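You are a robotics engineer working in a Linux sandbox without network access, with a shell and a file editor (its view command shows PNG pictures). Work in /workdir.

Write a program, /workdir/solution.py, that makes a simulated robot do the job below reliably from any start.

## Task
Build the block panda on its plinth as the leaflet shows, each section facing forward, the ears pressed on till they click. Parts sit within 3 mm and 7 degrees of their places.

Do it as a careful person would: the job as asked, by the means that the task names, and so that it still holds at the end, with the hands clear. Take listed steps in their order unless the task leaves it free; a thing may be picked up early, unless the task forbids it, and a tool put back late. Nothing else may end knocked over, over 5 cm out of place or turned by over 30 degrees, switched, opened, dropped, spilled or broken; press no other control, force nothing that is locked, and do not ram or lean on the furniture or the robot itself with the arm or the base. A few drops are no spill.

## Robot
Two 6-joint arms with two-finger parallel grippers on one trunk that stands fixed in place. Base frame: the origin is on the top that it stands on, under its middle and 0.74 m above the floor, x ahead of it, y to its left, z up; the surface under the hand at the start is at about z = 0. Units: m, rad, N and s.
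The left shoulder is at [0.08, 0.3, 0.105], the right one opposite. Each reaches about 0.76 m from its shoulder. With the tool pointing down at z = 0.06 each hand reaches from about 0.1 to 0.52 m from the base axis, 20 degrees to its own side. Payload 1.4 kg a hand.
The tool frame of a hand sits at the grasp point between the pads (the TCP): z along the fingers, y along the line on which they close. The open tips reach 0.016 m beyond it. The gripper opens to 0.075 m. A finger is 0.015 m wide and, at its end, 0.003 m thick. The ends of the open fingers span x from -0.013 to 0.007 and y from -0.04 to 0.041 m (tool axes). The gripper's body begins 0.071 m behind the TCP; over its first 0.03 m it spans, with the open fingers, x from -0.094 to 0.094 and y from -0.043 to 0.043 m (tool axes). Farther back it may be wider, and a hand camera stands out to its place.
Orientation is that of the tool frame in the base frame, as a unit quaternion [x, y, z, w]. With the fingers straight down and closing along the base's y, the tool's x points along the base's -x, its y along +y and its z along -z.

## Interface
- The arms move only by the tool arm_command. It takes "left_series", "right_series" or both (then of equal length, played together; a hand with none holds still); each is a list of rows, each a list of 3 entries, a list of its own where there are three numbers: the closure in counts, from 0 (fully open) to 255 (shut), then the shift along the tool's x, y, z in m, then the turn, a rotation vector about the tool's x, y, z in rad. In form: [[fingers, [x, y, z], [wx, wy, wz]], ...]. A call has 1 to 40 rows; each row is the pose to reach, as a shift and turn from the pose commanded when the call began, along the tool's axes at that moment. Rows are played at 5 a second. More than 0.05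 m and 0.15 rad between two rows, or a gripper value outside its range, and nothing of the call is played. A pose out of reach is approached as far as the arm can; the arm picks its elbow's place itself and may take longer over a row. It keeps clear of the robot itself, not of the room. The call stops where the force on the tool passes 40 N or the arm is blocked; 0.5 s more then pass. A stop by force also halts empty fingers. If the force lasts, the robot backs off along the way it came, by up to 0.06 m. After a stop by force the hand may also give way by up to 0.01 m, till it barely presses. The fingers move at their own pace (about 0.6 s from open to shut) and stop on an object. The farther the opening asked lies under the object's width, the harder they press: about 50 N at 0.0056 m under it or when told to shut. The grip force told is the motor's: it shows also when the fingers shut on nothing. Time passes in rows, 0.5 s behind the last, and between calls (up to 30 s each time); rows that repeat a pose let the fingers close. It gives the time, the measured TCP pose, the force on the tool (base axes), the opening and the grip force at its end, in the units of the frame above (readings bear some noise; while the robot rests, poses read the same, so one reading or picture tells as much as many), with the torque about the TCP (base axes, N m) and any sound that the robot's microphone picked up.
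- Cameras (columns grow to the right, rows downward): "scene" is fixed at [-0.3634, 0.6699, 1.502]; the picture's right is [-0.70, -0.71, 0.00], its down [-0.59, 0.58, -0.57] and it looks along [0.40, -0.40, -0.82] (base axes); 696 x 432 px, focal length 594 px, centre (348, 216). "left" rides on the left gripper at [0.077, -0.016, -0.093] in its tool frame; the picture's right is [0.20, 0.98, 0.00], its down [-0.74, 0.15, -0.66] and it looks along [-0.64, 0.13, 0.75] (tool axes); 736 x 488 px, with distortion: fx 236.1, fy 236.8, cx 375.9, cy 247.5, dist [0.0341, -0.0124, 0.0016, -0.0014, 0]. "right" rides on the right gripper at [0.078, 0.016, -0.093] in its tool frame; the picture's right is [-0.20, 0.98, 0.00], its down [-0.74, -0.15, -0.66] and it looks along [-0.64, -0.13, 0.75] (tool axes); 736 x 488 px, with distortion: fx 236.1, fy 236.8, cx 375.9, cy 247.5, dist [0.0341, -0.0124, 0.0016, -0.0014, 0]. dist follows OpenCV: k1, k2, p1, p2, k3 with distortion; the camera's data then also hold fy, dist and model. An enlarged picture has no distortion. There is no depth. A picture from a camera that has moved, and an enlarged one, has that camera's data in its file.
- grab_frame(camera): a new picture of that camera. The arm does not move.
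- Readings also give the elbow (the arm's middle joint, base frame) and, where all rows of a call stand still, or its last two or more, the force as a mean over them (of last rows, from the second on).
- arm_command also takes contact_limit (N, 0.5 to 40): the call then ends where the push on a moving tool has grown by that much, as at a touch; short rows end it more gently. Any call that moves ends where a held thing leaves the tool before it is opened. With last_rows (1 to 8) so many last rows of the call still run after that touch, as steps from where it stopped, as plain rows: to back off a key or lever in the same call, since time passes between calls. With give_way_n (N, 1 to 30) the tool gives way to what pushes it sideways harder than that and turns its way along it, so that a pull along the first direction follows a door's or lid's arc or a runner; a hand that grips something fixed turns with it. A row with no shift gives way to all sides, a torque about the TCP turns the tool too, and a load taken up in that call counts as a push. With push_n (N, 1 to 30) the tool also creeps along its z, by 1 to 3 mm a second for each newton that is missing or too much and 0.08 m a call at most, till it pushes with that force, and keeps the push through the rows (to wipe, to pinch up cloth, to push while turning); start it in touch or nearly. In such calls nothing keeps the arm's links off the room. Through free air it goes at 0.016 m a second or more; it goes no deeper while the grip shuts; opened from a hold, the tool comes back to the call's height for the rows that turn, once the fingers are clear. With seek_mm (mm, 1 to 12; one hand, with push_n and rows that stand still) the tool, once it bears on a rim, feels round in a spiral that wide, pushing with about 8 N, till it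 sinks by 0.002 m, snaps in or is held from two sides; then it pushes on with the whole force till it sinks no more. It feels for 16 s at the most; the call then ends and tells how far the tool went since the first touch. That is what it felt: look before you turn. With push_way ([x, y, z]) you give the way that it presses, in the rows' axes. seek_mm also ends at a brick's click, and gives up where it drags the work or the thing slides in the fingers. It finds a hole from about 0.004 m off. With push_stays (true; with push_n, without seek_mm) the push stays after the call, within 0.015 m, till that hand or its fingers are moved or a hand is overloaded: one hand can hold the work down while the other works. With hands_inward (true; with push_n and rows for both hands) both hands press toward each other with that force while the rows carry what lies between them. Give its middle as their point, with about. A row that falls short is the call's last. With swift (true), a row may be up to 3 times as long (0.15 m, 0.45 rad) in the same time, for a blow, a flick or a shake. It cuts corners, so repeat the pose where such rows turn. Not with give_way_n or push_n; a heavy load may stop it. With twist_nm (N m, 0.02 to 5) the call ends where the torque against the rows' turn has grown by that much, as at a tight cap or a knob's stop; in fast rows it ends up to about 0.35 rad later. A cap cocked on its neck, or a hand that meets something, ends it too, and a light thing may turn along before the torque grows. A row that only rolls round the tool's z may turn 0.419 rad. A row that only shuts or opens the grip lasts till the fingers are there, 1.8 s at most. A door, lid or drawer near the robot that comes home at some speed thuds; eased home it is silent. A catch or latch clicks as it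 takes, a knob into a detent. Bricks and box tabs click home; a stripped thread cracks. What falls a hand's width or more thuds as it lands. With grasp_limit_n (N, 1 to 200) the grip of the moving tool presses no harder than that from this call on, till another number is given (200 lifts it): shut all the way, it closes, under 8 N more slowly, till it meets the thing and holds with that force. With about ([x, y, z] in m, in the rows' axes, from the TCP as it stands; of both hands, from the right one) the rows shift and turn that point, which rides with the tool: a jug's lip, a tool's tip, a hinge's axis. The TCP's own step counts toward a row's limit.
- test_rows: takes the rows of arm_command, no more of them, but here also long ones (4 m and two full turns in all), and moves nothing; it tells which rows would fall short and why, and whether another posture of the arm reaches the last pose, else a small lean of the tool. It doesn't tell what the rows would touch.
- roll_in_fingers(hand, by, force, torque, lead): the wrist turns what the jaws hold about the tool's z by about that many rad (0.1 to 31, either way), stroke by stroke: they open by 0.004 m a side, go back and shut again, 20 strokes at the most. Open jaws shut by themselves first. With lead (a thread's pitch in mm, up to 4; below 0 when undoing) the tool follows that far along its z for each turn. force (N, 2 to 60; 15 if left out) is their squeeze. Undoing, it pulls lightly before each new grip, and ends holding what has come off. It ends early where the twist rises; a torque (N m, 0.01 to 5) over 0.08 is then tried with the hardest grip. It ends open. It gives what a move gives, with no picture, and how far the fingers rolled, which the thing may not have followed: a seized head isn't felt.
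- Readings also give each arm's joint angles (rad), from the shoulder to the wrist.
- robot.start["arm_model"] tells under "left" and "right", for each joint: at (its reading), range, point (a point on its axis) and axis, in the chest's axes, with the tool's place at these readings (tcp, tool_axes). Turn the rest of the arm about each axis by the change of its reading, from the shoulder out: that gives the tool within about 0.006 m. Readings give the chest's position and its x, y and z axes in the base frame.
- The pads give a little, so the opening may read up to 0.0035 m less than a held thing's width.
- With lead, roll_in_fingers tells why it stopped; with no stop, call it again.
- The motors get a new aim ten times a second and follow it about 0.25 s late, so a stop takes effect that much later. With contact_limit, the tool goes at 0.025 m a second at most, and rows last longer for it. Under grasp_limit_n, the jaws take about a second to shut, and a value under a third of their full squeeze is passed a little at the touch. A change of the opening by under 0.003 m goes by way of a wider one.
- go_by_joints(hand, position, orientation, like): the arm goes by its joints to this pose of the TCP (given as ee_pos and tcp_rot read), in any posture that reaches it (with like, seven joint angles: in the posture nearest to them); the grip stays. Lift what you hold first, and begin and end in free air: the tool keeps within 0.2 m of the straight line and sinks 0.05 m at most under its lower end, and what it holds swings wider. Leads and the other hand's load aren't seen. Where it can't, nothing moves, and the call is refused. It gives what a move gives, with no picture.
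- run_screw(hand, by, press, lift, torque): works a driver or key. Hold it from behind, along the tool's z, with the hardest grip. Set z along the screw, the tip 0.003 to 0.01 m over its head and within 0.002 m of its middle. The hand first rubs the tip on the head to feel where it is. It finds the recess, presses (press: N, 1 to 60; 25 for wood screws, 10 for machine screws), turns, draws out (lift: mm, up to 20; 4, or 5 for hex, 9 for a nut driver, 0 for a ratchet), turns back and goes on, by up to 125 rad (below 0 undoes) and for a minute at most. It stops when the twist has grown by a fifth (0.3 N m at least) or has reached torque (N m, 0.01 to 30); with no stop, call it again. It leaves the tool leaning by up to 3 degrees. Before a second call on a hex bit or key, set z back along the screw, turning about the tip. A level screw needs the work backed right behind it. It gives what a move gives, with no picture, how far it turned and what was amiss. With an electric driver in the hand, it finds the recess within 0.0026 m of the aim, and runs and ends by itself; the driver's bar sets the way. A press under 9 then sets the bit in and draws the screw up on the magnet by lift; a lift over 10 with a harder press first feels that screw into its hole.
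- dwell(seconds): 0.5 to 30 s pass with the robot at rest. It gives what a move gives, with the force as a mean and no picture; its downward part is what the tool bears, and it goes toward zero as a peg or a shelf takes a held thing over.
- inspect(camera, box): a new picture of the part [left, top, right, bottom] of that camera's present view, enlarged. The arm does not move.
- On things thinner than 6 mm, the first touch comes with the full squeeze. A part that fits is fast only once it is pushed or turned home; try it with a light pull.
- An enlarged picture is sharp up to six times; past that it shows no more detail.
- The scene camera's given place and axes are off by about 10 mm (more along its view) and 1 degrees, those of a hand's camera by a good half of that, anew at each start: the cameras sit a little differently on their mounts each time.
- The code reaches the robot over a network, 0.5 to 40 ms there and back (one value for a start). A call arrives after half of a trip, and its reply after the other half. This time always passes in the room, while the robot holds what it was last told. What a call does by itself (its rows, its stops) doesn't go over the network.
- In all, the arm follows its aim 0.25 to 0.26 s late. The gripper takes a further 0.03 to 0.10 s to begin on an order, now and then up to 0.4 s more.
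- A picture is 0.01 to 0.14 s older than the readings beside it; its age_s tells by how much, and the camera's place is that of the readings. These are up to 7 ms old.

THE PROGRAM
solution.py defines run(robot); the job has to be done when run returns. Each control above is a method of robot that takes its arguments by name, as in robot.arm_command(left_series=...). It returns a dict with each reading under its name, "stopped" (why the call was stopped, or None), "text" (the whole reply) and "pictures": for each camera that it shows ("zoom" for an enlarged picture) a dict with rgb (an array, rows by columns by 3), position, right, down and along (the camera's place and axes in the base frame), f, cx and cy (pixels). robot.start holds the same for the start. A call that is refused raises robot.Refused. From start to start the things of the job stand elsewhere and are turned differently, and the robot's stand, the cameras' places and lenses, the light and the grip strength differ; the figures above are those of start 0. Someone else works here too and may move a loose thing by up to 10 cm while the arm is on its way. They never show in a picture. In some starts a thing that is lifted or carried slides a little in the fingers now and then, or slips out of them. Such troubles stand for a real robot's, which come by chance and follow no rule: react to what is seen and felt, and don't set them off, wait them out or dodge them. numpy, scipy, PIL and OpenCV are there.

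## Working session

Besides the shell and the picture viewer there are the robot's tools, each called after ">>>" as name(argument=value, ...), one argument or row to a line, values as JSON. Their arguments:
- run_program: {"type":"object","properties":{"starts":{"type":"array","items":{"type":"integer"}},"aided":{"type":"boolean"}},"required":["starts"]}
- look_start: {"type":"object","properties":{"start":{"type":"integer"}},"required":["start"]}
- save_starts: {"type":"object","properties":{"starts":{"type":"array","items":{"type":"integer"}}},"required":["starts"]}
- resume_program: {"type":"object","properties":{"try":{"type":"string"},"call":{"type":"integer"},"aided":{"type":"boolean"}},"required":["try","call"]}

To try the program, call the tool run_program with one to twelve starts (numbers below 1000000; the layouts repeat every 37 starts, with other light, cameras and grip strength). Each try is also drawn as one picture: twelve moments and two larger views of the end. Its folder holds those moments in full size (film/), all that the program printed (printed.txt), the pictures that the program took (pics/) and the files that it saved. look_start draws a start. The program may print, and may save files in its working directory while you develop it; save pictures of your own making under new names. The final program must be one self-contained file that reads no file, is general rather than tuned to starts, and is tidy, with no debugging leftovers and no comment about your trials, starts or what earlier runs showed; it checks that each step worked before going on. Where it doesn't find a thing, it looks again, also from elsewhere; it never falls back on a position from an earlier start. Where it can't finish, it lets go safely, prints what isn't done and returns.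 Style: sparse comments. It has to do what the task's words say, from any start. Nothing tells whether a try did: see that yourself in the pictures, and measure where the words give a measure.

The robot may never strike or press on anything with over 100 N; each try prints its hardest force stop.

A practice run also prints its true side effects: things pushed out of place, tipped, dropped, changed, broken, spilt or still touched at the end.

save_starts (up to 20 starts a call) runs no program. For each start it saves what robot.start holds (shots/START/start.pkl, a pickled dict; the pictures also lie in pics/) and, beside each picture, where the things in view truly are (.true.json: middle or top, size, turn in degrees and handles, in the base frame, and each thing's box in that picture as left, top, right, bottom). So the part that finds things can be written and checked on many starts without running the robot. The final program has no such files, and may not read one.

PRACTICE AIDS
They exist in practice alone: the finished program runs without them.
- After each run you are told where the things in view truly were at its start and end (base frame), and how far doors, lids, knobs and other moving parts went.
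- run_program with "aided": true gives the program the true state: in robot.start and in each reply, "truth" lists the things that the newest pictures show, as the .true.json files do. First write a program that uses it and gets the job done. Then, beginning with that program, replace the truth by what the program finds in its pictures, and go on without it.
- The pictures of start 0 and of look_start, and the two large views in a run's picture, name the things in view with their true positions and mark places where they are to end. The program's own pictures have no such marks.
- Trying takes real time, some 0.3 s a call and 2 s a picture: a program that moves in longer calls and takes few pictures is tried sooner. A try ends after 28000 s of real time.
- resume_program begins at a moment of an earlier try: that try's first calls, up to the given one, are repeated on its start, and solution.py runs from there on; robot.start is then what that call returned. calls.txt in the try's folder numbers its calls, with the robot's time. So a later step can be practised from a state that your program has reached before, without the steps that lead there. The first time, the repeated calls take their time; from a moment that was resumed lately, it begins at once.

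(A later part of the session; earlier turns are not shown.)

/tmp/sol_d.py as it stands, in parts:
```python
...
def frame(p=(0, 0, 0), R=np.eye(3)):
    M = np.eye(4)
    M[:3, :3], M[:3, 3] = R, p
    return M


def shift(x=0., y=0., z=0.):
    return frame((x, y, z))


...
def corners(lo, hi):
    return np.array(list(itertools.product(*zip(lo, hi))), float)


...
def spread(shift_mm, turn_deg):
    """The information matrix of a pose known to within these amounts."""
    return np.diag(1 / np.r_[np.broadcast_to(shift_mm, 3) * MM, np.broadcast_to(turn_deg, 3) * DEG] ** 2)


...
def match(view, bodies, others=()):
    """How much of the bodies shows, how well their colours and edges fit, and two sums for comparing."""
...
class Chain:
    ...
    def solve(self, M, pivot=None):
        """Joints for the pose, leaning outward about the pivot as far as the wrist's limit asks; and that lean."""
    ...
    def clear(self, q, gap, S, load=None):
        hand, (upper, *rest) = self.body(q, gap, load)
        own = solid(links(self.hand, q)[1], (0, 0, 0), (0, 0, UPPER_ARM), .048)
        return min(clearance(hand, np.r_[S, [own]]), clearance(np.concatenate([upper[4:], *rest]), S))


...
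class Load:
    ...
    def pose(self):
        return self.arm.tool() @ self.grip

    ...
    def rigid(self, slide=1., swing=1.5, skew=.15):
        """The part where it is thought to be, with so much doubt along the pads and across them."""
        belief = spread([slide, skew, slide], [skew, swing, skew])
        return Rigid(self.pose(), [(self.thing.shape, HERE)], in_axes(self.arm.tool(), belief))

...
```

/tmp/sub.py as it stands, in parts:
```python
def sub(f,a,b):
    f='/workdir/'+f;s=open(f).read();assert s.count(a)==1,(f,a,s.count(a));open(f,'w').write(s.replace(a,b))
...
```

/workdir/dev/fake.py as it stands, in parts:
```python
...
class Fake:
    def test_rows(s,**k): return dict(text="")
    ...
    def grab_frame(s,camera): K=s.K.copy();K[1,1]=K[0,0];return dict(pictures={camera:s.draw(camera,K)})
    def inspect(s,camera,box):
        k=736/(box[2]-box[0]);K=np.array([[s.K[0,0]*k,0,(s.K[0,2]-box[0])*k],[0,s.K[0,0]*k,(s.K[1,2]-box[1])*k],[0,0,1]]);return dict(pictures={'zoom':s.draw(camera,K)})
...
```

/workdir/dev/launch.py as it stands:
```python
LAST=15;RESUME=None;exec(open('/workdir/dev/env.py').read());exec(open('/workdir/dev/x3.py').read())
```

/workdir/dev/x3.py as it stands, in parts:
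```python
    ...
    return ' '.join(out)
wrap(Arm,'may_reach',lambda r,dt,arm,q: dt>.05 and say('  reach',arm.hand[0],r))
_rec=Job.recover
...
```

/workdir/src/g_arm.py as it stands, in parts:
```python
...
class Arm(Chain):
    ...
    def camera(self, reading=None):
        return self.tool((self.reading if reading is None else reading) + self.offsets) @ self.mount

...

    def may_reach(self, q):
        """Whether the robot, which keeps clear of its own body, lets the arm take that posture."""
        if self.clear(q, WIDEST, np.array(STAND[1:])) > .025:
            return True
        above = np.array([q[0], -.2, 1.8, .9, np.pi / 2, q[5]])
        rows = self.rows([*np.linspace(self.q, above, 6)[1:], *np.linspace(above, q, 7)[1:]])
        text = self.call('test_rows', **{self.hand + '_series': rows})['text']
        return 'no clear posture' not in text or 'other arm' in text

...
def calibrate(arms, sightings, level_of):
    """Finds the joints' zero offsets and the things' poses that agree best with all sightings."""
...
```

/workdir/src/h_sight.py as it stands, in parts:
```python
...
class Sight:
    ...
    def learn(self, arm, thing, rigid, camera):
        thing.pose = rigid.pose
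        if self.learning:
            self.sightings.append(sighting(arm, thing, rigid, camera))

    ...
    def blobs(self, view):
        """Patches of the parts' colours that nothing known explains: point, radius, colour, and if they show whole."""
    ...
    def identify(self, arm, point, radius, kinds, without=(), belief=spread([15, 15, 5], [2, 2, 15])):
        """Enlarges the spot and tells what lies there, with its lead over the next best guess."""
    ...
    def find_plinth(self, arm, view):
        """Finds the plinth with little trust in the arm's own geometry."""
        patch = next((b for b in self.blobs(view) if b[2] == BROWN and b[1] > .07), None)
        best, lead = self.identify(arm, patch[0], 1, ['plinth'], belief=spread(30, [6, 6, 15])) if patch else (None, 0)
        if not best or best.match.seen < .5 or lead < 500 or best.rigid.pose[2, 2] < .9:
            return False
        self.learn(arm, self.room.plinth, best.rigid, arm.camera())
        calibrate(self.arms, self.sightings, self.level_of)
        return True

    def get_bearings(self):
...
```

```bash
cd /workdir && cat src/f_plan.py; sed -n 160,270p src/e_room.py
```

```text
# ---------------------------------------------------------------- planning

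PAD = np.array([-1, 0, 9]) * MM
HOVER = 24 * MM
HEADROOM = .12
HOLD = np.dtype([('pose', float, (4, 4)), ('width', float), ('cost', float)])
STANDOFF, PASSING_PLAY = shift(z=-55 * MM), 8 * MM
# If a plan has a sequel, the other hand takes the part over at its goal.
Plan = collections.namedtuple('Plan', 'thing arm hold care goal final cost sequel', defaults=[None])
# The play between an open finger and the part, the margin to other things, how far a part may lean
# as it is put on, and whether the pads may meet it askew.
Care = collections.namedtuple('Care', 'play margin lean askew')
CARES = [Care(4.5 * MM, 2.5 * MM, 1 * DEG, False), Care(3 * MM, 1.2 * MM, 4 * DEG, False),
         Care(3 * MM, 1.5 * MM, 4 * DEG, True), Care(2.2 * MM, 0, 8 * DEG, False),
         Care(2.2 * MM, -1 * MM, 8 * DEG, True)]


def holds_of(poses, widths):
    holds = np.zeros(len(poses), HOLD)
    holds['pose'], holds['width'] = poses, widths
    return holds


def spans(shape, G, points):
    """Where lines along the closing axis, through these points of the tool, enter and leave the part."""
    way = G[:, None, :3, 1] + 1e-12
    start = apply(G, points)
    enter, leave = np.full(start.shape[:2], 1.), np.full(start.shape[:2], -1.)
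    for lo, hi in shape.boxes:
        a, b = (lo - start) / way, (hi - start) / way
        a, b = np.minimum(a, b).max(2), np.maximum(a, b).min(2)
        enter, leave = np.where(a < b, np.minimum(enter, a), enter), np.where(a < b, np.maximum(leave, b), leave)
    return enter, leave


@functools.lru_cache(None)
def grasps(shape, reach=25 * MM):
    """Tool poses in the part's frame at which both pads meet it, and the width between the pads."""
    def stations(k):
        inner = shape.middle[k] + np.arange(-32, 33, 8) * MM
        ends = [e for d in (3.5 * MM, 6 * MM, 12 * MM) for e in (shape.lo[k] + d, shape.hi[k] - d)]
        every = np.unique(np.round(np.r_[inner, ends], 5))
        return every[abs(every - shape.middle[k]) < reach]

    G = np.array([frame(np.roll([0, *spot], k), np.roll(np.diag([sign, sign, 1]), k - 1, 0)) for k in range(3)
                  for spot in itertools.product(stations((k + 1) % 3), stations((k + 2) % 3)) for sign in (1, -1)])
    enter, leave = spans(shape, G, corners((-3 * MM,) * 3, (3 * MM,) * 3) * [1, 0, 1])
    lo, hi = enter.min(1), leave.max(1)
    keep = (np.ptp(enter, axis=1) < 1e-6) & (np.ptp(leave, axis=1) < 1e-6) & (lo < hi) & (hi - lo < 60 * MM)
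    G[:, :3, 3] += G[:, :3, 1] * ((lo + hi) / 2)[:, None]
    spins = np.array([turn(1, a) for a in np.arange(0, 360, 6) * DEG]) @ frame(-PAD)
    return holds_of((G[keep, None] @ spins).reshape(-1, 4, 4), np.repeat(np.round(hi - lo, 5)[keep], len(spins)))


@functools.lru_cache(None)
def end_grasps(shape):
    """Holds that leave room on the part for a second hand."""
    holds = grasps(shape, 37 * MM)
    aside = apply(holds['pose'], PAD[None])[:, 0] - shape.middle
    holds, own = holds[abs(aside[:, np.argmax(shape.hi - shape.lo)]) > 14 * MM], np.array(solids(shape, HERE))
    free = [clearance(moved(h['pose'], hand_balls('left', h['width'] + PASSING_PLAY)), own) for h in holds]
    return holds[np.array(free) > 2 * MM]


def lowest_point(poses):
    """How high the open hand is over the ground at each of these poses."""
    B = hand_balls('left', .05)
    return (poses[:, 2, :3] @ B[:, :3].T + poses[:, 2, 3:] - B[:, 3]).min(1)


@functools.lru_cache(None)
def askew_grasps(shape, way):
    """Holds at which the pads meet the part, lying that way, askew, and turn it as they shut."""
    rng, pose, G = np.random.default_rng(0), lying(shape, np.reshape(way, (4, 4))), grasps(shape)['pose']
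    G = rng.choice(G[(lowest_point(pose @ G) > 2 * MM) & (abs(pose @ G)[:, 2, 1] < .6)], 20000)
    way, angle = rng.uniform(0, 2 * np.pi, len(G)), rng.uniform(6, 32, len(G)) * DEG
    skew = np.tile(frame(PAD), (len(G), 1, 1))
    skew[:, :3, :3] = Rotation.from_rotvec(np.c_[np.cos(way), 0 * way, np.sin(way)] * angle[:, None]).as_matrix()
    skew[:, :3, 3] += rng.uniform(-4, 4, (len(G), 3)) * MM
    G = G @ skew @ frame(-PAD)
    enter, leave = spans(shape, G, np.array([[0, 0, 12], [-5, 0, 15], [5, 0, 15], [5, 0, 0], [-20, 0, 0]]) * MM)
    lo, hi = enter.min(1), leave.max(1)
    G[:, :3, 3] += G[:, :3, 1] * ((lo + hi) / 2)[:, None]
    holds = holds_of(G, np.ceil((hi - lo) / (2 * MM)) * 2 * MM)
    holds['cost'] = angle / (6 * DEG)
    fits = (enter[:, 0] < lo + 7 * MM) & (leave[:, 0] > hi - 7 * MM) & (hi - lo < 66 * MM)
    return holds[fits & (lowest_point(pose @ G) > 0)]


def varied(holds, count):
    """The cheapest holds, with those of a direction that is already among them put further back."""
    holds = holds[np.argsort(holds['cost'])]
    used, rank = collections.Counter(), []
    for cost, key in zip(holds['cost'], map(tuple, np.round(holds['pose'][:, :3, 1:3] * 3).reshape(-1, 6))):
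        rank.append(cost + .7 * used[key])
        used[key] += 1
    return holds[np.argsort(rank)[:count]]


def tilt_of(M):
    """How far the tool is tilted from straight down, counted positive with the camera on the low side."""
    return np.arctan2(-M[..., 2, 0], -M[..., 2, 2])


def rise_above(shape, pose, tool):
    """The lift that takes the finger tips well over the part."""
    return apply(pose, shape.corners)[:, 2].max() - tool[2, 3] + 30 * MM


def above(tool, height):
    """The tool raised by that much, along the planes of its pads where these slant."""
    across = tool[:3, 1] * (abs(tool[2, 1]) < .6)
    way = UP - across * across[2]
    return frame(way * height / way[2]) @ tool


def rated(holds, shape, pose):
    """Holds near the part's middle, deep enough and with the camera looking past it, are the best."""
    holds = holds.copy()
    M = pose @ holds['pose']
    pad = apply(M, PAD[None])[:, 0]
    aside = pad - apply(pose, shape.middle)
    depth = apply(pose, corners(shape.lo, shape.hi))[:, 2].max() - pad[:, 2]
    holds['cost'] += norm(aside[:, :2]) / (12 * MM) + 3 * np.exp(-depth / (5 * MM)) + (tilt_of(M) / DEG - 18) ** 2 / 600
    return holds


def quarter_turns(thing, care):
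    """Ways to let go of a tipped part so that it ends on a better face, each with the holds that can turn it there."""
    shape, size, up = thing.shape, thing.shape.hi - thing.shape.lo, thing.pose[2, :3]
    faces = [UP] if up[2] > -.7 else [np.array(v, float) for v in ((1, 0, 0), (-1, 0, 0), (0, -1, 0))]
    holds, out = grasps(shape), []
    holds = holds[(abs(up @ holds['pose'][:, :3, 1].T) < .3) & (up @ holds['pose'][:, :3, 2].T < -.3)]
    for share, face in itertools.product((.3, .6), faces):
        back = unit(up - face * (up @ face))
        lean = min(share * np.arctan2(abs(size @ back), abs(size @ face)), 28 * DEG)
        way = frame(R=rot(swing(face * np.cos(lean) + back * np.sin(lean), UP)))
        fit = holds[abs(face @ holds['pose'][:, :3, 1].T) < .3]
        for pose in (lying(shape, frame(R=thing.pose[:3, :3])), lying(shape, way)):
            fit = fit[lowest_point(pose @ fit['pose']) > care.margin + 2 * MM]
        out += [(way, fit)] * (len(fit) > 0)
    return out


class Planner:
    def __init__(self, room, arms):
        self.room, self.arms = room, arms
        self.rng, self.failures = np.random.default_rng(0), []

    def sift(self, arm, thing, pose, holds, care, final=False, without=()):
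        """Those holds with which the arm can have the part at that pose, with the cost of it added."""
        M = pose @ holds['pose']
        k = (abs(M[:, 2, 1]) < .6) & (M[:, 2, 2] < -.3)
        holds, M = holds[k], M[k]
        low, high = (joints_for(arm.hand, shift(z=z) @ M) for z in (6 * MM, HOVER))
        reserve = arm.reserve(low)
        low[:, 3] = high[:, 3] = np.minimum(low[:, 3], 1)
        slack = np.minimum(arm.slack(low), arm.slack(high))
        k = (slack > 3 * DEG) & (-.7 * reserve <= care.lean * final)
        holds, M = holds[k], M[k]
        holds['cost'] += 2 * np.exp(-reserve[k] / (6 * DEG)) + 6 * np.exp(-slack[k] / (6 * DEG))
        for failed in (pose for who, pose in self.failures if who is arm):
            unlike = (norm(M[:, :3, 3] - failed[:3, 3]) / .025) ** 2 + 4 * ((M - failed) ** 2).sum((1, 2))
            holds['cost'] += 5 * np.exp(-unlike)
        S = arm.surroundings(self.room, (thing, *without))
        free = np.zeros(len(M))
        for width in np.unique(holds['width']):
            B = hand_balls(arm.hand, width + 2 * care.play)
            same = np.flatnonzero(holds['width'] == width)
            for sample in (B[::-9], B):
                if len(same):
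                    free[same] = clearance(moved(M[same], sample), S, 8 * MM)
                    same = same[free[same] > care.margin]
        holds['cost'] += 6 * np.exp(-free / (2.5 * MM))
        holds, M = holds[free > care.margin], M[free > care.margin]
        if len(M):
            to_stand = clearance(moved(M, hand_balls(arm.hand, .06)[::5]), np.array(STAND[1:]), .06)
            holds['cost'] += 4 * np.exp(-to_stand / .015)
        if final and len(M):
            eyes, middle = apply(M, CAMERA_BALLS[:1, :3] * [1, SIDE[arm.hand], 1]), apply(pose, thing.shape.middle)
            lines = middle + (eyes - middle) * np.linspace(.1, .8, 12)[:, None]
            holds['cost'] += 5 * (clearance(np.pad(lines, ((0, 0), (0, 0), (0, 1))), S) < 0)
            if thing.shape.radius > .04 and pose[2, 3] > .09 and care.lean < 8 * DEG:
                # Seen from straight above, a wide part hides the one that it goes on.
                holds = holds[norm((eyes - middle)[:, 0, :2]) > (.42 + care.lean) * norm((eyes - middle)[:, 0])]
        return holds

    def passes(self, arm, thing, pose, hold, care, without=()):
        """Whether the open hand can go down to that hold, and up from it."""
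        S, own = arm.surroundings(self.room, (thing, *without)), np.array(solids(thing.shape, pose))
        tool, gap = pose @ hold['pose'], hold['width'] + 2 * care.play
        for z in spaced(0, rise_above(thing.shape, pose, tool), 12 * MM):
            q, lean = arm.solve(above(tool, z))
            if q is None or lean > care.lean + z * 4 or arm.clear(q, gap, S) < care.margin - .3 * MM:
                return False
            if clearance(arm.body(q, gap)[0], own) < care.play / 2 - 1 * MM:
                return False
        return arm.may_reach(arm.solve(tool)[0])

    def usable(self, thing, poses, care, final=False, without=(), holds=None, count=40):
        """For each arm that has any, the best holds of the part at one of these poses."""
        if holds is None:
            askew = care.askew and not final
            holds = askew_grasps(thing.shape, tuple(thing.way().flat)) if askew else grasps(thing.shape)
        found = collections.defaultdict(list)
        for arm, pose in itertools.product(self.arms, poses):
            ranked = varied(rated(self.sift(arm, thing, pose, holds, care, final, without), thing.shape, pose), 80)
            passing = (h for h in ranked if self.passes(arm, thing, pose, h, care, without))
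            found[arm] += itertools.islice(passing, count)
        return {arm: np.array(holds) for arm, holds in found.items() if holds}

    def direct(self, thing, goals, care):
        """The best way to one of the goals with a single grasp."""
        plans = []
        for arm in self.arms if not care.askew else ():
            takes = self.sift(arm, thing, thing.pose, grasps(thing.shape), care)
            for goal in goals:
                holds = varied(rated(self.sift(arm, thing, goal, takes, care, True), thing.shape, goal), 100)
                plans += [Plan(thing, arm, h, care, goal, True, h['cost']) for h in holds]
        return next((p for p in sorted(plans, key=lambda p: p.cost)
                     if all(self.passes(p.arm, thing, M, p.hold, care) for M in (thing.pose, p.goal))), None)

    def resting_places(self, thing, way, avoid):
        """Poses of the part, turned that way, in free spots of the table: the roomy and near ones first."""
        shape = thing.shape
        spots = [(x, y, self.room.level((x, y, 0))) for x in spaced(.08, .48, .02) for y in spaced(-.5, .6, .02)]
        turns = np.array([turn(2, a) @ lying(shape, way) for a in np.arange(0, 360, 30) * DEG])
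        spots = np.reshape([frame(p) for p in spots if self.room.seen_free(p)], (-1, 1, 4, 4))
        poses = (spots @ turns).reshape(-1, 4, 4)
        if not len(poses):
            return poses, np.zeros(0)
        B = moved(poses, balls(skin(shape.lo, shape.hi, .024), 0))
        B[..., 2] = 12 * MM
        S = self.room.obstacles([thing], [*avoid, *widened(STAND[1:], .035)])
        free = clearance(B, S[S[:, 11] + abs(S[:, 6:9] * S[:, 12:15]).sum(1) + S[:, 15] > 11 * MM], .04)
        distance = norm(poses[:, :3, 3] - thing.middle())
        cost = 2 * np.exp(-(free - .01) / .012) + distance / .25 + self.rng.random(len(free))
        order = np.argsort(cost)
        order = order[free[order] > .012]
        return poses[order], cost[order]

    def set_aside(self, thing, care, takes, leaves=None, way=HERE, avoid=()):
        """A move by one of the takes to a free spot at which one of the leaves, if they are given, can be had."""
        needs = [takes] if leaves is None else [leaves, takes]
        if not all(needs):
            return None
        poses, costs = self.resting_places(thing, way, avoid)
        for sets in needs:
            reach = np.any([arm.slack(joints_for(arm.hand, poses @ G)) > 10 * DEG
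                            for arm, holds in sets.items() for G in varied(holds, 12)['pose']], 0)
            poses, costs = poses[reach], costs[reach]

        def best_at(pose, sets):
            ranked = sorted(((h['cost'], arm, h) for arm, holds in sets.items()
                             for h in self.sift(arm, thing, pose, holds, care)), key=lambda r: r[0])
            return next((r for r in ranked[:8] if self.passes(r[1], thing, pose, r[2], care)), None)

        plans = []
        for pose, cost in zip(poses[:400], costs):
            best = list(itertools.takewhile(bool, (best_at(pose, sets) for sets in needs)))
            if len(best) == len(needs):
                plans.append(Plan(thing, *best[-1][1:], care, pose, False, cost + sum(b[0] for b in best)))
            if len(plans) == 10:
                break
        return min(plans, key=lambda p: p.cost, default=None)

    def by_table(self, thing, goals, care):
        """A move to a free spot from which one of the goals can then be reached."""
        takes = self.usable(thing, [thing.pose], care)
        return takes and self.set_aside(thing, care, takes, self.usable(thing, goals, care, True))

    def meeting_place(self, giver, first, second):
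        """A pose of the part in the air at which both hands can take their holds and draw back from them."""
        n, hands = 20000, [(giver, first['pose']), (giver.other, second['pose'])]
        poses = np.tile(HERE, (n, 1, 1))
        poses[:, :3, :3] = Rotation.random(n, random_state=self.rng).as_matrix()
        poses[:, :3, 3] = self.rng.uniform([.2, -.2, .17], [.42, .2, .32], (n, 3))
        ends = [(arm, joints_for(arm.hand, poses @ G @ back)) for arm, G in hands for back in (HERE, STANDOFF)]
        slack = np.min([arm.slack(Q) for arm, Q in ends], 0)
        over_stack = np.exp(-(norm((poses[:, :3, 3] - self.room.plinth.middle())[:, :2]) / .15) ** 2)
        cost = 4 * np.exp(-np.maximum(slack, 0) / (15 * DEG)) + 8 * poses[:, 2, 3] + over_stack
        cost += sum(np.maximum((poses @ G)[:, 2, 2], 0) for _, G in hands)
        for k in [k for k in np.argsort(cost) if slack[k] > 10 * DEG][:150]:
            postures = {arm: Q[k] for arm, Q in ends[::2]}
            S = {arm: self.room.obstacles(extra=arm.other.outline(postures[arm.other])[:3]) for arm in postures}
            if all(arm.clear(Q[k], WIDEST, S[arm]) > .025 for arm, Q in ends):
                return poses[k]
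        return None

    def handover(self, thing, care):
        """A move in which one hand passes the part to the other, which can then stand it upright."""
        shape, holds, stand, pairs = thing.shape, end_grasps(thing.shape), lying(thing.shape, HERE), []
        M = stand @ holds['pose']
        seconds = holds[(abs(M[:, 2, 1]) < .1) & (M[:, 2, 2] < -.85) & (lowest_point(M) > 4 * MM)]
        seconds = varied(rated(seconds, shape, stand), 120)
        for arm, takes in self.usable(thing, [thing.pose], care, holds=holds, count=20).items():
            for first, second in itertools.product(takes, seconds):
                A, B = (moved(h['pose'], hand_balls(a.hand, h['width'] + PASSING_PLAY))
                        for a, h in ((arm, first), (arm.other, second)))
                gap = (cdist(A[:, :3], B[:, :3]) - A[:, 3:] - B[:, 3]).min()
                if gap > 9 * MM:
                    pairs.append((first['cost'] + second['cost'] + 20 * np.exp(-gap / (8 * MM)), arm, first, second))
        for cost, arm, first, second in sorted(pairs, key=lambda p: p[0])[:40:4]:
            goal = self.meeting_place(arm, first, second)
            sequel = goal is not None and self.set_aside(thing, CARES[0], {arm.other: np.array([second])})
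            if sequel:
                return Plan(thing, arm, first, care, goal, False, cost, sequel)
        return None

    def righting(self, thing, care):
        """A move that turns a tipped part upright or toward that, or else takes it to where that can be done."""
        plan, turns = self.handover(thing, care), quarter_turns(thing, care)
        for way, holds in turns:
            plan = plan or self.set_aside(thing, care, self.usable(thing, [thing.pose], care, holds=holds), way=way)
        if plan:
            return plan
        leaves = dict.fromkeys(self.arms, varied(turns[-1][1], 40)) if turns else None
        return self.set_aside(thing, care, self.usable(thing, [thing.pose], care), leaves, thing.way())

    def clearing(self, thing, care, depth=2):
        """A move that takes away a neighbour which is in the way of every grasp."""
        def free(without):
            return self.usable(thing, [thing.pose], care, without=without, count=1)

        others = (t for t in self.room.loose() if t is not thing)
        near = sorted(others, key=lambda t: norm(t.middle() - thing.middle()))[:4]
        if free([]) or not free(near):
            return None
        avoid = [solid(frame(thing.middle()), (0, 0, -.1), (0, 0, .1), .14)]
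        for group in filter(free, [*itertools.combinations(near, 1), *itertools.combinations(near, 2), near]):
            for other in group:
                plan = self.set_aside(other, care, self.usable(other, [other.pose], care), None, other.way(), avoid)
                plan = plan or depth > 1 and self.clearing(other, care, depth - 1)
                if plan:
                    return plan
        return None

    def next_move(self, parts, goals):
        """The next move toward having one of these parts at one of the goals."""
        for care in CARES:
            for way in (lambda t: self.direct(t, goals, care),
                        lambda t: self.by_table(t, goals, care) if t.upright() else self.righting(t, care),
                        lambda t: self.clearing(t, care)):
                plans = list(filter(None, map(way, parts)))
                if plans:
                    return min(plans, key=lambda p: p.cost)
        return None

    def route(self, arm, goal, gap, load=None):
        """Joint angles to pass through, on straight lines, on the way to the goal."""
        held = [s for t in self.room.held if load is None for s in solids(*t.body())]
        S = self.room.obstacles(extra=arm.other.outline() + held)
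        ends = [arm.q, goal]
        tight = [arm.clear(q, gap, S, load) for q in ends]
        places = [arm.tool(q)[:3, 3] for q in ends]

        def passable(a, b, margin):
            points = spaced(a, b, 2.5 * DEG)
            for q in points[np.argsort(np.arange(len(points)) * .618 % 1)]:
                p = arm.tool(q)[:3, 3]
                need = min([margin] + [c - 1.5 * MM + norm(p - e) * margin * 6 for c, e in zip(tight, places)])
                height = min([HEADROOM] + [e[2] + (norm((p - e)[:2]) - .02) * margin * 150 for e in places])
                if p[2] < height or arm.clear(q, gap, S, load) < need:
                    return False
            return True

        nodes = list(ends)
        for q, z in itertools.product(ends, (.025, .05, .09, .14, .2)):
            M = arm.tool(q)
            inward = unit([.06, .3 * SIDE[arm.hand], 0] - M[:3, 3] * [1, 1, 0])
            nodes += [arm.solve(frame(inward * z * k + [0, 0, z]) @ M)[0] for k in (0, .6)]
            nodes += [arm.solve(M @ shift(z=-z))[0]] * bool(held)
        nodes = [q for q in nodes if q is not None]
        for more, margin in ((0, .016), (30, .014), (0, .008), (60, .003)):
            known = {}
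            for _ in range(more):
                q = ends[0] + self.rng.random() * (ends[1] - ends[0]) + self.rng.normal(size=6) * .35
                q[1:3] = self.rng.uniform([-.9, 1.5], [.3, 2.1])
                if arm.slack(q) > 0 and arm.clear(q, gap, S, load) > .02:
                    nodes.append(q)
            Q = np.array(nodes)
            length = norm((Q[:, None] - Q) * [1, 1.5, 1.5, .7, .5, .3]) + .15
            for _ in range(400):
                for (i, j), ok in known.items():
                    if not ok:
                        length[i, j] = length[j, i] = 0
                before = dijkstra(length, indices=0, return_predecessors=True)[1]
                if before[1] < 0:
                    break
                path = [1]
                while path[0]:
                    path.insert(0, before[path[0]])
                for edge in map(tuple, map(sorted, zip(path, path[1:]))):
                    if edge not in known:
                        known[edge] = passable(*Q[list(edge)], margin)
                    if not known[edge]:
                        break
                else:
                    return Q[path[1:]]
        return None

class Room:
    """What is known to stand on the table."""

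    def __init__(self):
        self.things, self.held = [], []
        self.plinth = self.mat = self.leaflet = None
        self.floor = np.zeros(GRID.shape[:2])

    def obstacles(self, without=(), extra=()):
        out = STAND + list(extra)
        out += side_walls(HERE, .53) if self.mat is None else mat_solids(self.mat) + side_walls(self.mat, MAT_TO_SIDE)
        out += leaflet_solids(shift(.46), .6) if self.leaflet is None else leaflet_solids(self.leaflet)
        return np.array(out + [s for t in self.things if t not in without for s in solids(t.shape, t.pose)])

    def level(self, point):
        """The height of the surface under the point."""
        on_mat = self.mat is not None and (abs(apply(inv(self.mat), point))[:2] < MAT_SIZE[:2] / 2).all()
        tops = [apply(t.pose, hi)[2] for t in self.built().values() if t.pose[2, 3] < point[2] + .015
                for lo, hi in t.shape.boxes if (abs(2 * apply(inv(t.pose), point) - lo - hi) < hi - lo)[:2].all()]
        return max([MAT_SIZE[2] * on_mat] + tops)

    def built(self):
        return {t.step: t for t in self.things if t.step is not None}

    def loose(self, kind=None):
        return [t for t in self.things if t.step is None and kind in (None, t.kind)]

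    def place(self, n):
        return self.plinth.pose @ STEPS[n].place

    def move_stack(self, pose):
        motion = pose @ inv(self.plinth.pose)
        for thing in self.built().values():
            thing.pose = pose if thing is self.plinth else motion @ thing.pose

    def seen_free(self, point):
        """Whether the ground has been seen around there."""
        i, j = np.round((point[:2] - GRID[0, 0, :2]) / GRID_STEP).astype(int)
        return (self.floor[i - 8:i + 9, j - 8:j + 9] > 0).mean() > .8


RESTS = [np.array([pan, -.15, 1.65, .75, np.pi / 2, 0]) for pan in spaced(-.85, 0, .05)]


class Chain:
    """An arm's geometry. Its joint angles are the true ones: the readings plus the zero offsets."""

    def __init__(self, hand):
        self.hand, self.offsets = hand, np.zeros(6)
        self.q = self.rest = RESTS[-1]
        self.gap, self.other = WIDEST, None

    def tool(self, q=None):
        return links(self.hand, self.q if q is None else q)[-1]

    def slack(self, q):
        """How far the joints are from their limits, and the elbow from being straight."""
        r = q - self.offsets
        limits = np.minimum(r - JOINT_LOW, JOINT_HIGH - r).min(-1)
        return np.nan_to_num(np.minimum(limits, (q[..., 2] - .4) / 2), nan=-9)

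    def reserve(self, q):
        """How much further the wrist may bend; the command has to lead the soft joint by some degrees."""
        return JOINT_HIGH[3] - 3 * DEG - np.nan_to_num(q[..., 3]) + self.offsets[3]

    def solve(self, M, pivot=None):
        """Joints for the pose, leaning outward about the pivot as far as the wrist's limit asks; and that lean."""
        pivot, total = M[:3, 3] if pivot is None else pivot, 0
        for _ in range(12):
            q = joints_for(self.hand, M)
            over = -self.reserve(q)
            if over < 2e-3:
                break
            pan = -SIDE[self.hand] * q[0]
            M = about(pivot, np.array([np.sin(pan), -np.cos(pan), 0]) * over * .7) @ M
            total += over * .7
        return (q if self.slack(q) > 0 else None), total

    def body(self, q, gap, load=None):
        L = links(self.hand, q)
        hand = hand_balls(self.hand, gap)
        hand = hand if load is None else np.r_[hand, load]
        return moved(L[-1], hand), [moved(L[k], b) for k, b in LINK_BALLS.items()]

    def outline(self, q=None):
        """The whole arm as a few solids."""
        L = links(self.hand, self.q if q is None else q)
        return [solid(L[1], (0, 0, 0), (0, 0, UPPER_ARM), .05),
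                solid(L[2], (0, 0, .02), (FOREARM[0], 0, FOREARM[1]), .045),
                solid(L[3], (0, 0, -WRIST), (.06, 0, 0), .045), solid(L[6], (-.08, -.04, -.18), (.085, .04, 0), .025)]

    def choose_rest(self, room):
        """The arm rests as far out to its side as the walls allow."""
        S = widened(room.obstacles(), .02)
        self.rest = next((q for q in RESTS if self.clear(q, WIDEST, S) > .02), RESTS[-1])

    def resting(self):
        return abs(self.q - self.rest).max() < .2

    def surroundings(self, room, without=()):
        """The obstacles, with the other arm at its rest."""
        return room.obstacles(without, widened(self.other.outline(self.other.rest), .025))

    def clear(self, q, gap, S, load=None):
        hand, (upper, *rest) = self.body(q, gap, load)
        own = solid(links(self.hand, q)[1], (0, 0, 0), (0, 0, UPPER_ARM), .048)
        return min(clearance(hand, np.r_[S, [own]]), clearance(np.concatenate([upper[4:], *rest]), S))
```

```bash
cd /workdir && awk '$1>925 && $1<966' runs/034_start116/calls.txt | cut -c1-200
```

```text
926 490.3 s test_rows
927 490.3 s test_rows
928 490.4 s test_rows
929 490.4 s test_rows
930 490.5 s test_rows
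931 490.5 s test_rows
932 490.5 s test_rows
933 490.6 s test_rows
934 490.6 s test_rows
935 490.7 s test_rows
936 490.7 s test_rows
937 491.3 s test_rows
938 491.4 s test_rows
939 491.4 s test_rows
940 491.6 s test_rows
941 491.6 s test_rows
942 495.2 s arm_command
943 500.4 s arm_command
944 500.4 s grab_frame
945 500.7 s inspect
946 502.1 s arm_command
947 503.7 s arm_command
948 504.7 s arm_command
949 506.0 s arm_command
950 507.4 s arm_command
951 507.5 s inspect
952 510.0 s arm_command
953 511.4 s arm_command
954 511.5 s test_rows
955 515.0 s arm_command
956 515.0 s inspect
957 517.8 s arm_command
958 519.6 s arm_command
959 521.0 s arm_command
960 522.3 s arm_command
961 522.4 s inspect
962 525.9 s arm_command
963 526.0 s grab_frame
964 526.8 s grab_frame
965 527.2 s test_rows
```

```bash
cd /workdir && cat > solution.py <<'EOF'
import pickle
def run(robot):
    s=robot.start
    print(s['text'][:1500])
    r=robot.grab_frame(camera='scene')
    r=robot.inspect(camera='scene',box=[150,80,450,270])
    r=robot.grab_frame(camera='left')
    print(robot.test_rows(left_series=[[255,[0,0,0.01],[0,0,0]],[255,[0,0,0.03],[0,0,0]],[255,[-0.03,0,0.0],[0,0,0]],[255,[0.03,0,0.0],[0,0,0]],[255,[0,0.03,0.0],[0,0,0]],[255,[0,-0.03,0.0],[0,0,0]]])['text'])
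EOF
```

```text
(no output)
```

>>> resume_program(
  try="034_start116",
  call=950,
)

```text
start 116: the program ran to its end; ended at 508 s after 4 calls; force stops 1, the hardest at 40 N; side effects: panda arm0 is still touched; picture: runs/035_start116/film.png
truly, at the start (base frame, m): weighted plinth middle [0.365, -0.095, 0.022], turned -90.0 degrees; hip section middle [0.392, 0.109, 0.026], turned 77.0 degrees; belly section middle [0.231, -0.115, 0.029], turned -48.0 degrees; panda arm middle [0.095, 0.18, 0.027], turned -98.0 degrees; panda leg middle [0.315, 0.051, 0.023], turned 59.0 degrees; panda arm middle [0.471, -0.24, 0.036], turned -90.0 degrees; panda leg middle [0.402, -0.253, 0.023], turned -52.0 degrees; panda foot middle [0.596, -0.33, 0.012], turned -4.0 degrees; shoulder section middle [0.453, 0.195, 0.026], turned -90.0 degrees; panda scarf middle [0.264, -0.258, 0.023], turned 102.0 degrees; snout section middle [0.281, 0.198, 0.026], turned -110.0 degrees; eye section middle [0.466, -0.37, 0.026], turned 94.0 degrees; head top middle [0.27, -0.418, 0.023], turned -5.0 degrees; panda ear middle [0.526, 0.255, 0.012], turned -114.0 degrees; panda ear middle [0.133, -0.122, 0.012], turned -33.0 degrees; green project board middle [0.345, -0.095, 0.007], turned -90.0 degrees
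truly, at the end (base frame, m): weighted plinth middle [0.365, -0.095, 0.022], turned -90.0 degrees; hip section middle [0.402, -0.095, 0.042], turned 90.0 degrees; belly section middle [0.398, -0.095, 0.069], turned -90.0 degrees; panda arm middle [0.095, 0.18, 0.046], turned -98.0 degrees; panda leg middle [0.315, 0.051, 0.023], turned 59.0 degrees; panda foot middle [0.584, 0.205, 0.012], turned -121.0 degrees; panda arm middle [0.393, -0.041, 0.052], turned -90.0 degrees; panda leg middle [0.402, -0.253, 0.023], turned -52.0 degrees; panda foot middle [0.596, -0.33, 0.012], turned -4.0 degrees; shoulder section middle [0.453, 0.195, 0.026], turned -90.0 degrees; panda scarf middle [0.264, -0.258, 0.023], turned 102.0 degrees; snout section middle [0.281, 0.198, 0.026], turned -110.0 degrees; eye section middle [0.466, -0.37, 0.026], turned 95.0 degrees; head top middle [0.27, -0.418, 0.023], turned -5.0 degrees; panda ear middle [0.526, 0.255, 0.012], turned -114.0 degrees; panda ear middle [0.133, -0.122, 0.012], turned -33.0 degrees
time: 507.4
left_ee_pos: [0.1032, 0.1885, 0.0739]
left_tcp_rot: [0.077, 0.997, 0.008, 0.015]
left_ft_force: [0.3, -1.7, -3.7]
left_ft_torque: [-0.06, -0.05, 0.0]
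left_finger_gap: 0.0234
left_finger_force: 51.9
left_joint angles: [0.977, -0.499, 0.0, 2.395, 1.241, 1.606, 0.824]
left_elbow: [-0.0, 0.3879, 0.337]
right_ee_pos: [0.3216, -0.5825, 0.2667]
right_tcp_rot: [0.378, 0.81, -0.169, 0.415]
right_ft_force: [-0.1, 0.2, 0.2]
right_ft_torque: [0.01, -0.01, 0.04]
right_finger_gap: 0.075
right_finger_force: 0.1
right_joint angles: [-0.833, -0.154, 0.0, 1.642, 0.723, 1.564, 0.044]
right_elbow: [0.0461, -0.285, 0.3658]
left joints allow a turn about the tool's z of: [0.873, -1.047]
chest position: [-0.0002, -0.0001, 0.1051]
chest axes: [[1.0, 0.0, 0.0], [0.0, 1.0, 0.0], [0.0, 0.0, 1.0]]
stops so far: 1, the hardest at 40 N
stopped in row 4 (left hand): the force on the tool passed its limit at 40 N (the readings are from after the stop); the commanded pose is now the measured one
left hand would fall short: row 4, 5 (row 4: the arm would meet the robot's body; short by 0.026 m and 0.0 rad; another posture of the arm reaches the last pose)
```

```bash
cd /workdir && ls runs/035_start116/pics | tail -8; python - <<'EOF'
import cv2,glob,numpy as np
f=sorted(glob.glob('/workdir/runs/035_start116/pics/*.png'))[-3:]
print(f)
ims=[cv2.resize(cv2.imread(x),(750,480)) for x in f[1:]]
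cv2.imwrite('/workdir/m.png',np.hstack(ims))
EOF
```

```text
994_scene.json
994_scene.png
995_zoom.json
995_zoom.png
996_left.json
996_left.png
['/workdir/runs/035_start116/pics/994_scene.png', '/workdir/runs/035_start116/pics/995_zoom.png', '/workdir/runs/035_start116/pics/996_left.png']
```

View /workdir/m.png

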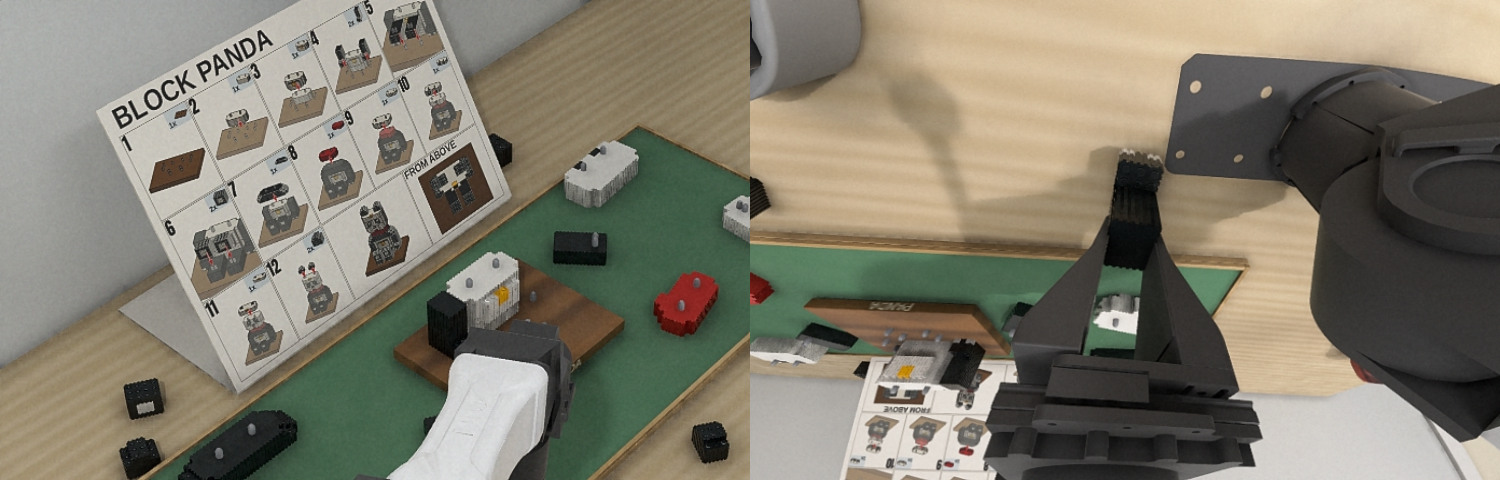

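```bash
cd /workdir && grep -n "may_reach" src/*.py dev/*.py && python - <<'EOF'
exec(open('/workdir/dev/sub.py').read())
sub('src/g_arm.py','''    def may_reach(self, q):
        """Whether the robot, which keeps clear of its own body, lets the arm take that posture."""
        if self.clear(q, WIDEST, np.array(STAND[1:])) > .025:
            return True
''','''    def may_reach(self, tool, margin):
        """Whether the robot, which keeps clear of its own body, lets the arm take that pose with so much to spare."""
        def to_stand(q):
            return np.inf if q is None else self.clear(q, WIDEST, np.array(STAND[1:]))

        q = self.solve(tool)[0]
        if to_stand(q) > .025:
            return True
        q = min([q] + [self.solve(frame(way) @ tool)[0] for way in corners([-margin] * 3, [margin] * 3)], key=to_stand)
''')
sub('src/f_plan.py',"arm.may_reach(arm.solve(tool)[0])","arm.may_reach(tool, 2 * max(care.margin, 0))")
sub('src/h_sight.py','''        patch = next((b for b in self.blobs(view) if b[2] == BROWN and b[1] > .07), None)
        best, lead = self.identify(arm, patch[0], 1, ['plinth'], belief=spread(30, [6, 6, 15])) if patch else (None, 0)
        if not best or best.match.seen < .5 or lead < 500 or best.rigid.pose[2, 2] < .9:
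            return False
        self.learn(arm, self.room.plinth, best.rigid, arm.camera())
        calibrate(self.arms, self.sightings, self.level_of)
        return True
''','''        for point in [b[0] for b in self.blobs(view) if b[2] == BROWN and b[1] > .04][:3]:
            best, lead = self.identify(arm, point, 1, ['plinth'], belief=spread(30, [6, 6, 15]))
            if not best or best.match.edges < .12 or best.rigid.pose[2, 2] < .9:
                continue
            if best.match.seen > .5 and lead > 500:
                self.learn(arm, self.room.plinth, best.rigid, arm.camera())
                calibrate(self.arms, self.sightings, self.level_of)
                return True
            if not self.sightings and best.match.edges > .2:
                # A glimpse of it tells where to look next.
                self.room.plinth.pose = shift(*best.rigid.pose[:2, 3], self.room.plinth.pose[2, 3])
                break
        return False
''')
sub('dev/x3.py',"lambda r,dt,arm,q: dt>.05","lambda r,dt,arm,*a: dt>.05")
EOF
grep -n "def get_bearings" -A28 src/h_sight.py; cat dev/f4.py | head -60
```

```text
src/f_plan.py:198:        return arm.may_reach(arm.solve(tool)[0])
src/g_arm.py:51:    def may_reach(self, q):
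dev/fake.py:8:del Chain.may_reach
dev/t12.py:14:Chain.may_reach=lambda s,q: s.clear(q,.06,np.array(STAND[1:]))>0
dev/x3.py:64:wrap(Arm,'may_reach',lambda r,dt,arm,q: dt>.05 and say('  reach',arm.hand[0],r))
252:    def get_bearings(self):
253-        """Finds the cameras' mounts, the plinth, the arms' zero offsets, the mat and the leaflet."""
254-        room = self.room
255-        room.plinth = Thing('plinth', shift(.35, .05, .025))
256-        room.plinth.step = 0
257-        for arm in self.arms:
258-            arm.choose_rest(room)
259-        for arm in self.arms:
260-            tips, found = [], 0
261-            for n in range(12):
262-                spot = room.plinth.middle() + self.planner.rng.uniform(-.03, .03, 3) * [1, 6, 0] * (n > 3 and not found)
263-                if found >= 3 or not self.look_at(np.r_[[spot], spot + AROUND * [.06, .06, 0]], arms=[arm]):
264-                    continue
265-                if len(tips) < 3:
266-                    tips.append(arm.shoot(apply(arm.tool(), corners((-.03, -.055, -.03), (.02, .055, .03)))))
267-                    if len(tips) == 3:
268-                        arm.find_mount(tips)
269-                view = self.overview(arm)
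270-                arm.gains = arm.gains * colour_cast(view)
271-                found += self.find_plinth(arm, view)
272-            if not found:
273-                raise Trouble('the plinth is not to be seen')
274-        room.things.append(room.plinth)
275-        self.find_furniture()
276-
277-    def overview(self, arm):
278-        view = self.picture(arm)
279-        if self.learning:
280-            self.frames.append((arm, arm.reading, view))
exec(open('/workdir/dev/env.py').read());exec(open('/workdir/dev/fake.py').read())
import importlib.util;sp=importlib.util.spec_from_file_location('sol','/workdir/solution.py');sol=importlib.util.module_from_spec(sp);sp.loader.exec_module(sol)
st=int(sys.argv[1]);R=Fake(st,int(sys.argv[2]) if sys.argv[2:] else 0);t0=time.time();sol.run(R);print(R.t,R.calls,time.time()-t0)
```

```bash
cd /workdir && python - <<'EOF'
exec(open('/workdir/dev/sub.py').read())
sub('src/h_sight.py','''            for n in range(12):
                spot = room''','''            for n in range(16):
                if n > 3 and n % 2 and not self.sightings:
                    room.plinth.pose = shift(.35, self.planner.rng.uniform(-.2, .3), .025)
                spot = room''')
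sub('dev/t12.py',"lambda s,q: s.clear(q,.06,np.array(STAND[1:]))>0","lambda s,M,m: s.clear(s.solve(M)[0],.06,np.array(STAND[1:]))>0")
EOF
python dev/build.py; awk 'length>120' solution.py; grep -n "may_reach" dev/lay.py dev/lib.py dev/x2.py; sed -n 1,12p dev/fake.py | cut -c1-200; echo "LAST=4;RESUME='/workdir/runs/034_start116/state231.pkl';exec(open('/workdir/dev/env.py').read());exec(open('/workdir/dev/x3.py').read())" > solution.py
```

```text
"""A kinematic stand-in robot, only to shake out the program's logic offline."""
exec(open('/workdir/dev/t12.py').read().split("if __name__")[0].replace("exec(open('/workdir/dev/env.py').read());",""))
RGB={WHITE:(215,208,190),BLACK:(52,53,49),RED:(175,55,45),YELLOW:(200,150,30),GREY:(130,126,118),BROWN:(122,88,60),MAT:(72,100,72),WOOD:(178,155,118),OTHER:(190,190,185)}
def box_shape(lo,hi,col):
    s=Shape();ring=np.array([[lo[0],lo[1]],[hi[0],lo[1]],[hi[0],hi[1]],[lo[0],hi[1]]]);s.boxes.append([lo,hi]);s.add(np.c_[ring,[hi[2]]*4],col,0,(9,9,0))
    for k in range(4): s.add(upright_quad(ring[k],ring[(k+1)%4],lo[2],hi[2]),col,2+k,(9,9,0))
    return s.finish()
del Chain.may_reach
class Fake:
    def test_rows(s,**k): return dict(text="")
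    class Refused(Exception): pass
    def __init__(s,st,seed=0):
```

>>> resume_program(
  try="034_start116",
  call=231,
)

```text
start 116: the program ran to its end; ended at 463 s after 162 calls; force stops 1, the hardest at 40 N; side effects: none; picture: runs/036_start116/film.png
truly, at the start (base frame, m): weighted plinth middle [0.365, -0.095, 0.022], turned -90.0 degrees; hip section middle [0.392, 0.109, 0.026], turned 77.0 degrees; belly section middle [0.231, -0.115, 0.029], turned -48.0 degrees; panda arm middle [0.095, 0.18, 0.027], turned -98.0 degrees; panda leg middle [0.315, 0.051, 0.023], turned 59.0 degrees; panda arm middle [0.471, -0.24, 0.036], turned -90.0 degrees; panda leg middle [0.402, -0.253, 0.023], turned -52.0 degrees; panda foot middle [0.596, -0.33, 0.012], turned -4.0 degrees; shoulder section middle [0.453, 0.195, 0.026], turned -90.0 degrees; panda scarf middle [0.264, -0.258, 0.023], turned 102.0 degrees; snout section middle [0.281, 0.198, 0.026], turned -110.0 degrees; eye section middle [0.466, -0.37, 0.026], turned 94.0 degrees; head top middle [0.27, -0.418, 0.023], turned -5.0 degrees; panda ear middle [0.526, 0.255, 0.012], turned -114.0 degrees; panda ear middle [0.133, -0.122, 0.012], turned -33.0 degrees; green project board middle [0.345, -0.095, 0.007], turned -90.0 degrees
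truly, at the end (base frame, m): weighted plinth middle [0.365, -0.095, 0.022], turned -90.0 degrees; hip section middle [0.402, -0.095, 0.042], turned 90.0 degrees; belly section middle [0.398, -0.095, 0.069], turned -90.0 degrees; panda arm middle [0.394, -0.15, 0.052], turned -91.0 degrees; panda leg middle [0.315, 0.051, 0.023], turned 59.0 degrees; panda foot middle [0.584, 0.205, 0.012], turned -121.0 degrees; panda arm middle [0.393, -0.041, 0.052], turned -90.0 degrees; panda leg middle [0.402, -0.253, 0.023], turned -52.0 degrees; shoulder section middle [0.453, 0.195, 0.026], turned -90.0 degrees; panda scarf middle [0.264, -0.258, 0.023], turned 102.0 degrees; snout section middle [0.281, 0.198, 0.026], turned -110.0 degrees; eye section middle [0.466, -0.37, 0.026], turned 95.0 degrees; head top middle [0.27, -0.418, 0.023], turned -5.0 degrees; panda ear middle [0.526, 0.255, 0.012], turned -114.0 degrees; panda ear middle [0.133, -0.122, 0.012], turned -33.0 degrees; green project board middle [0.345, -0.095, 0.007], turned -90.0 degrees
Step 4: the fingers do not get round the arm.
Step 4: the fingers do not get round the arm.
Step 4: the fingers do not get round the arm.
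Traceback (most recent call last):
  File "<string>", line 51, in run
  File "/workdir/src/i_job.py", line 510, in run
    job.build()
    ~~~~~~~~~^^
  File "/workdir/src/i_job.py", line 446, in build
    self.advance(n)
    ~~~~~~~~~~~~^^^
  File "<string>", line 41, in advance
KeyError: 'last'
real 161 calls 393
```

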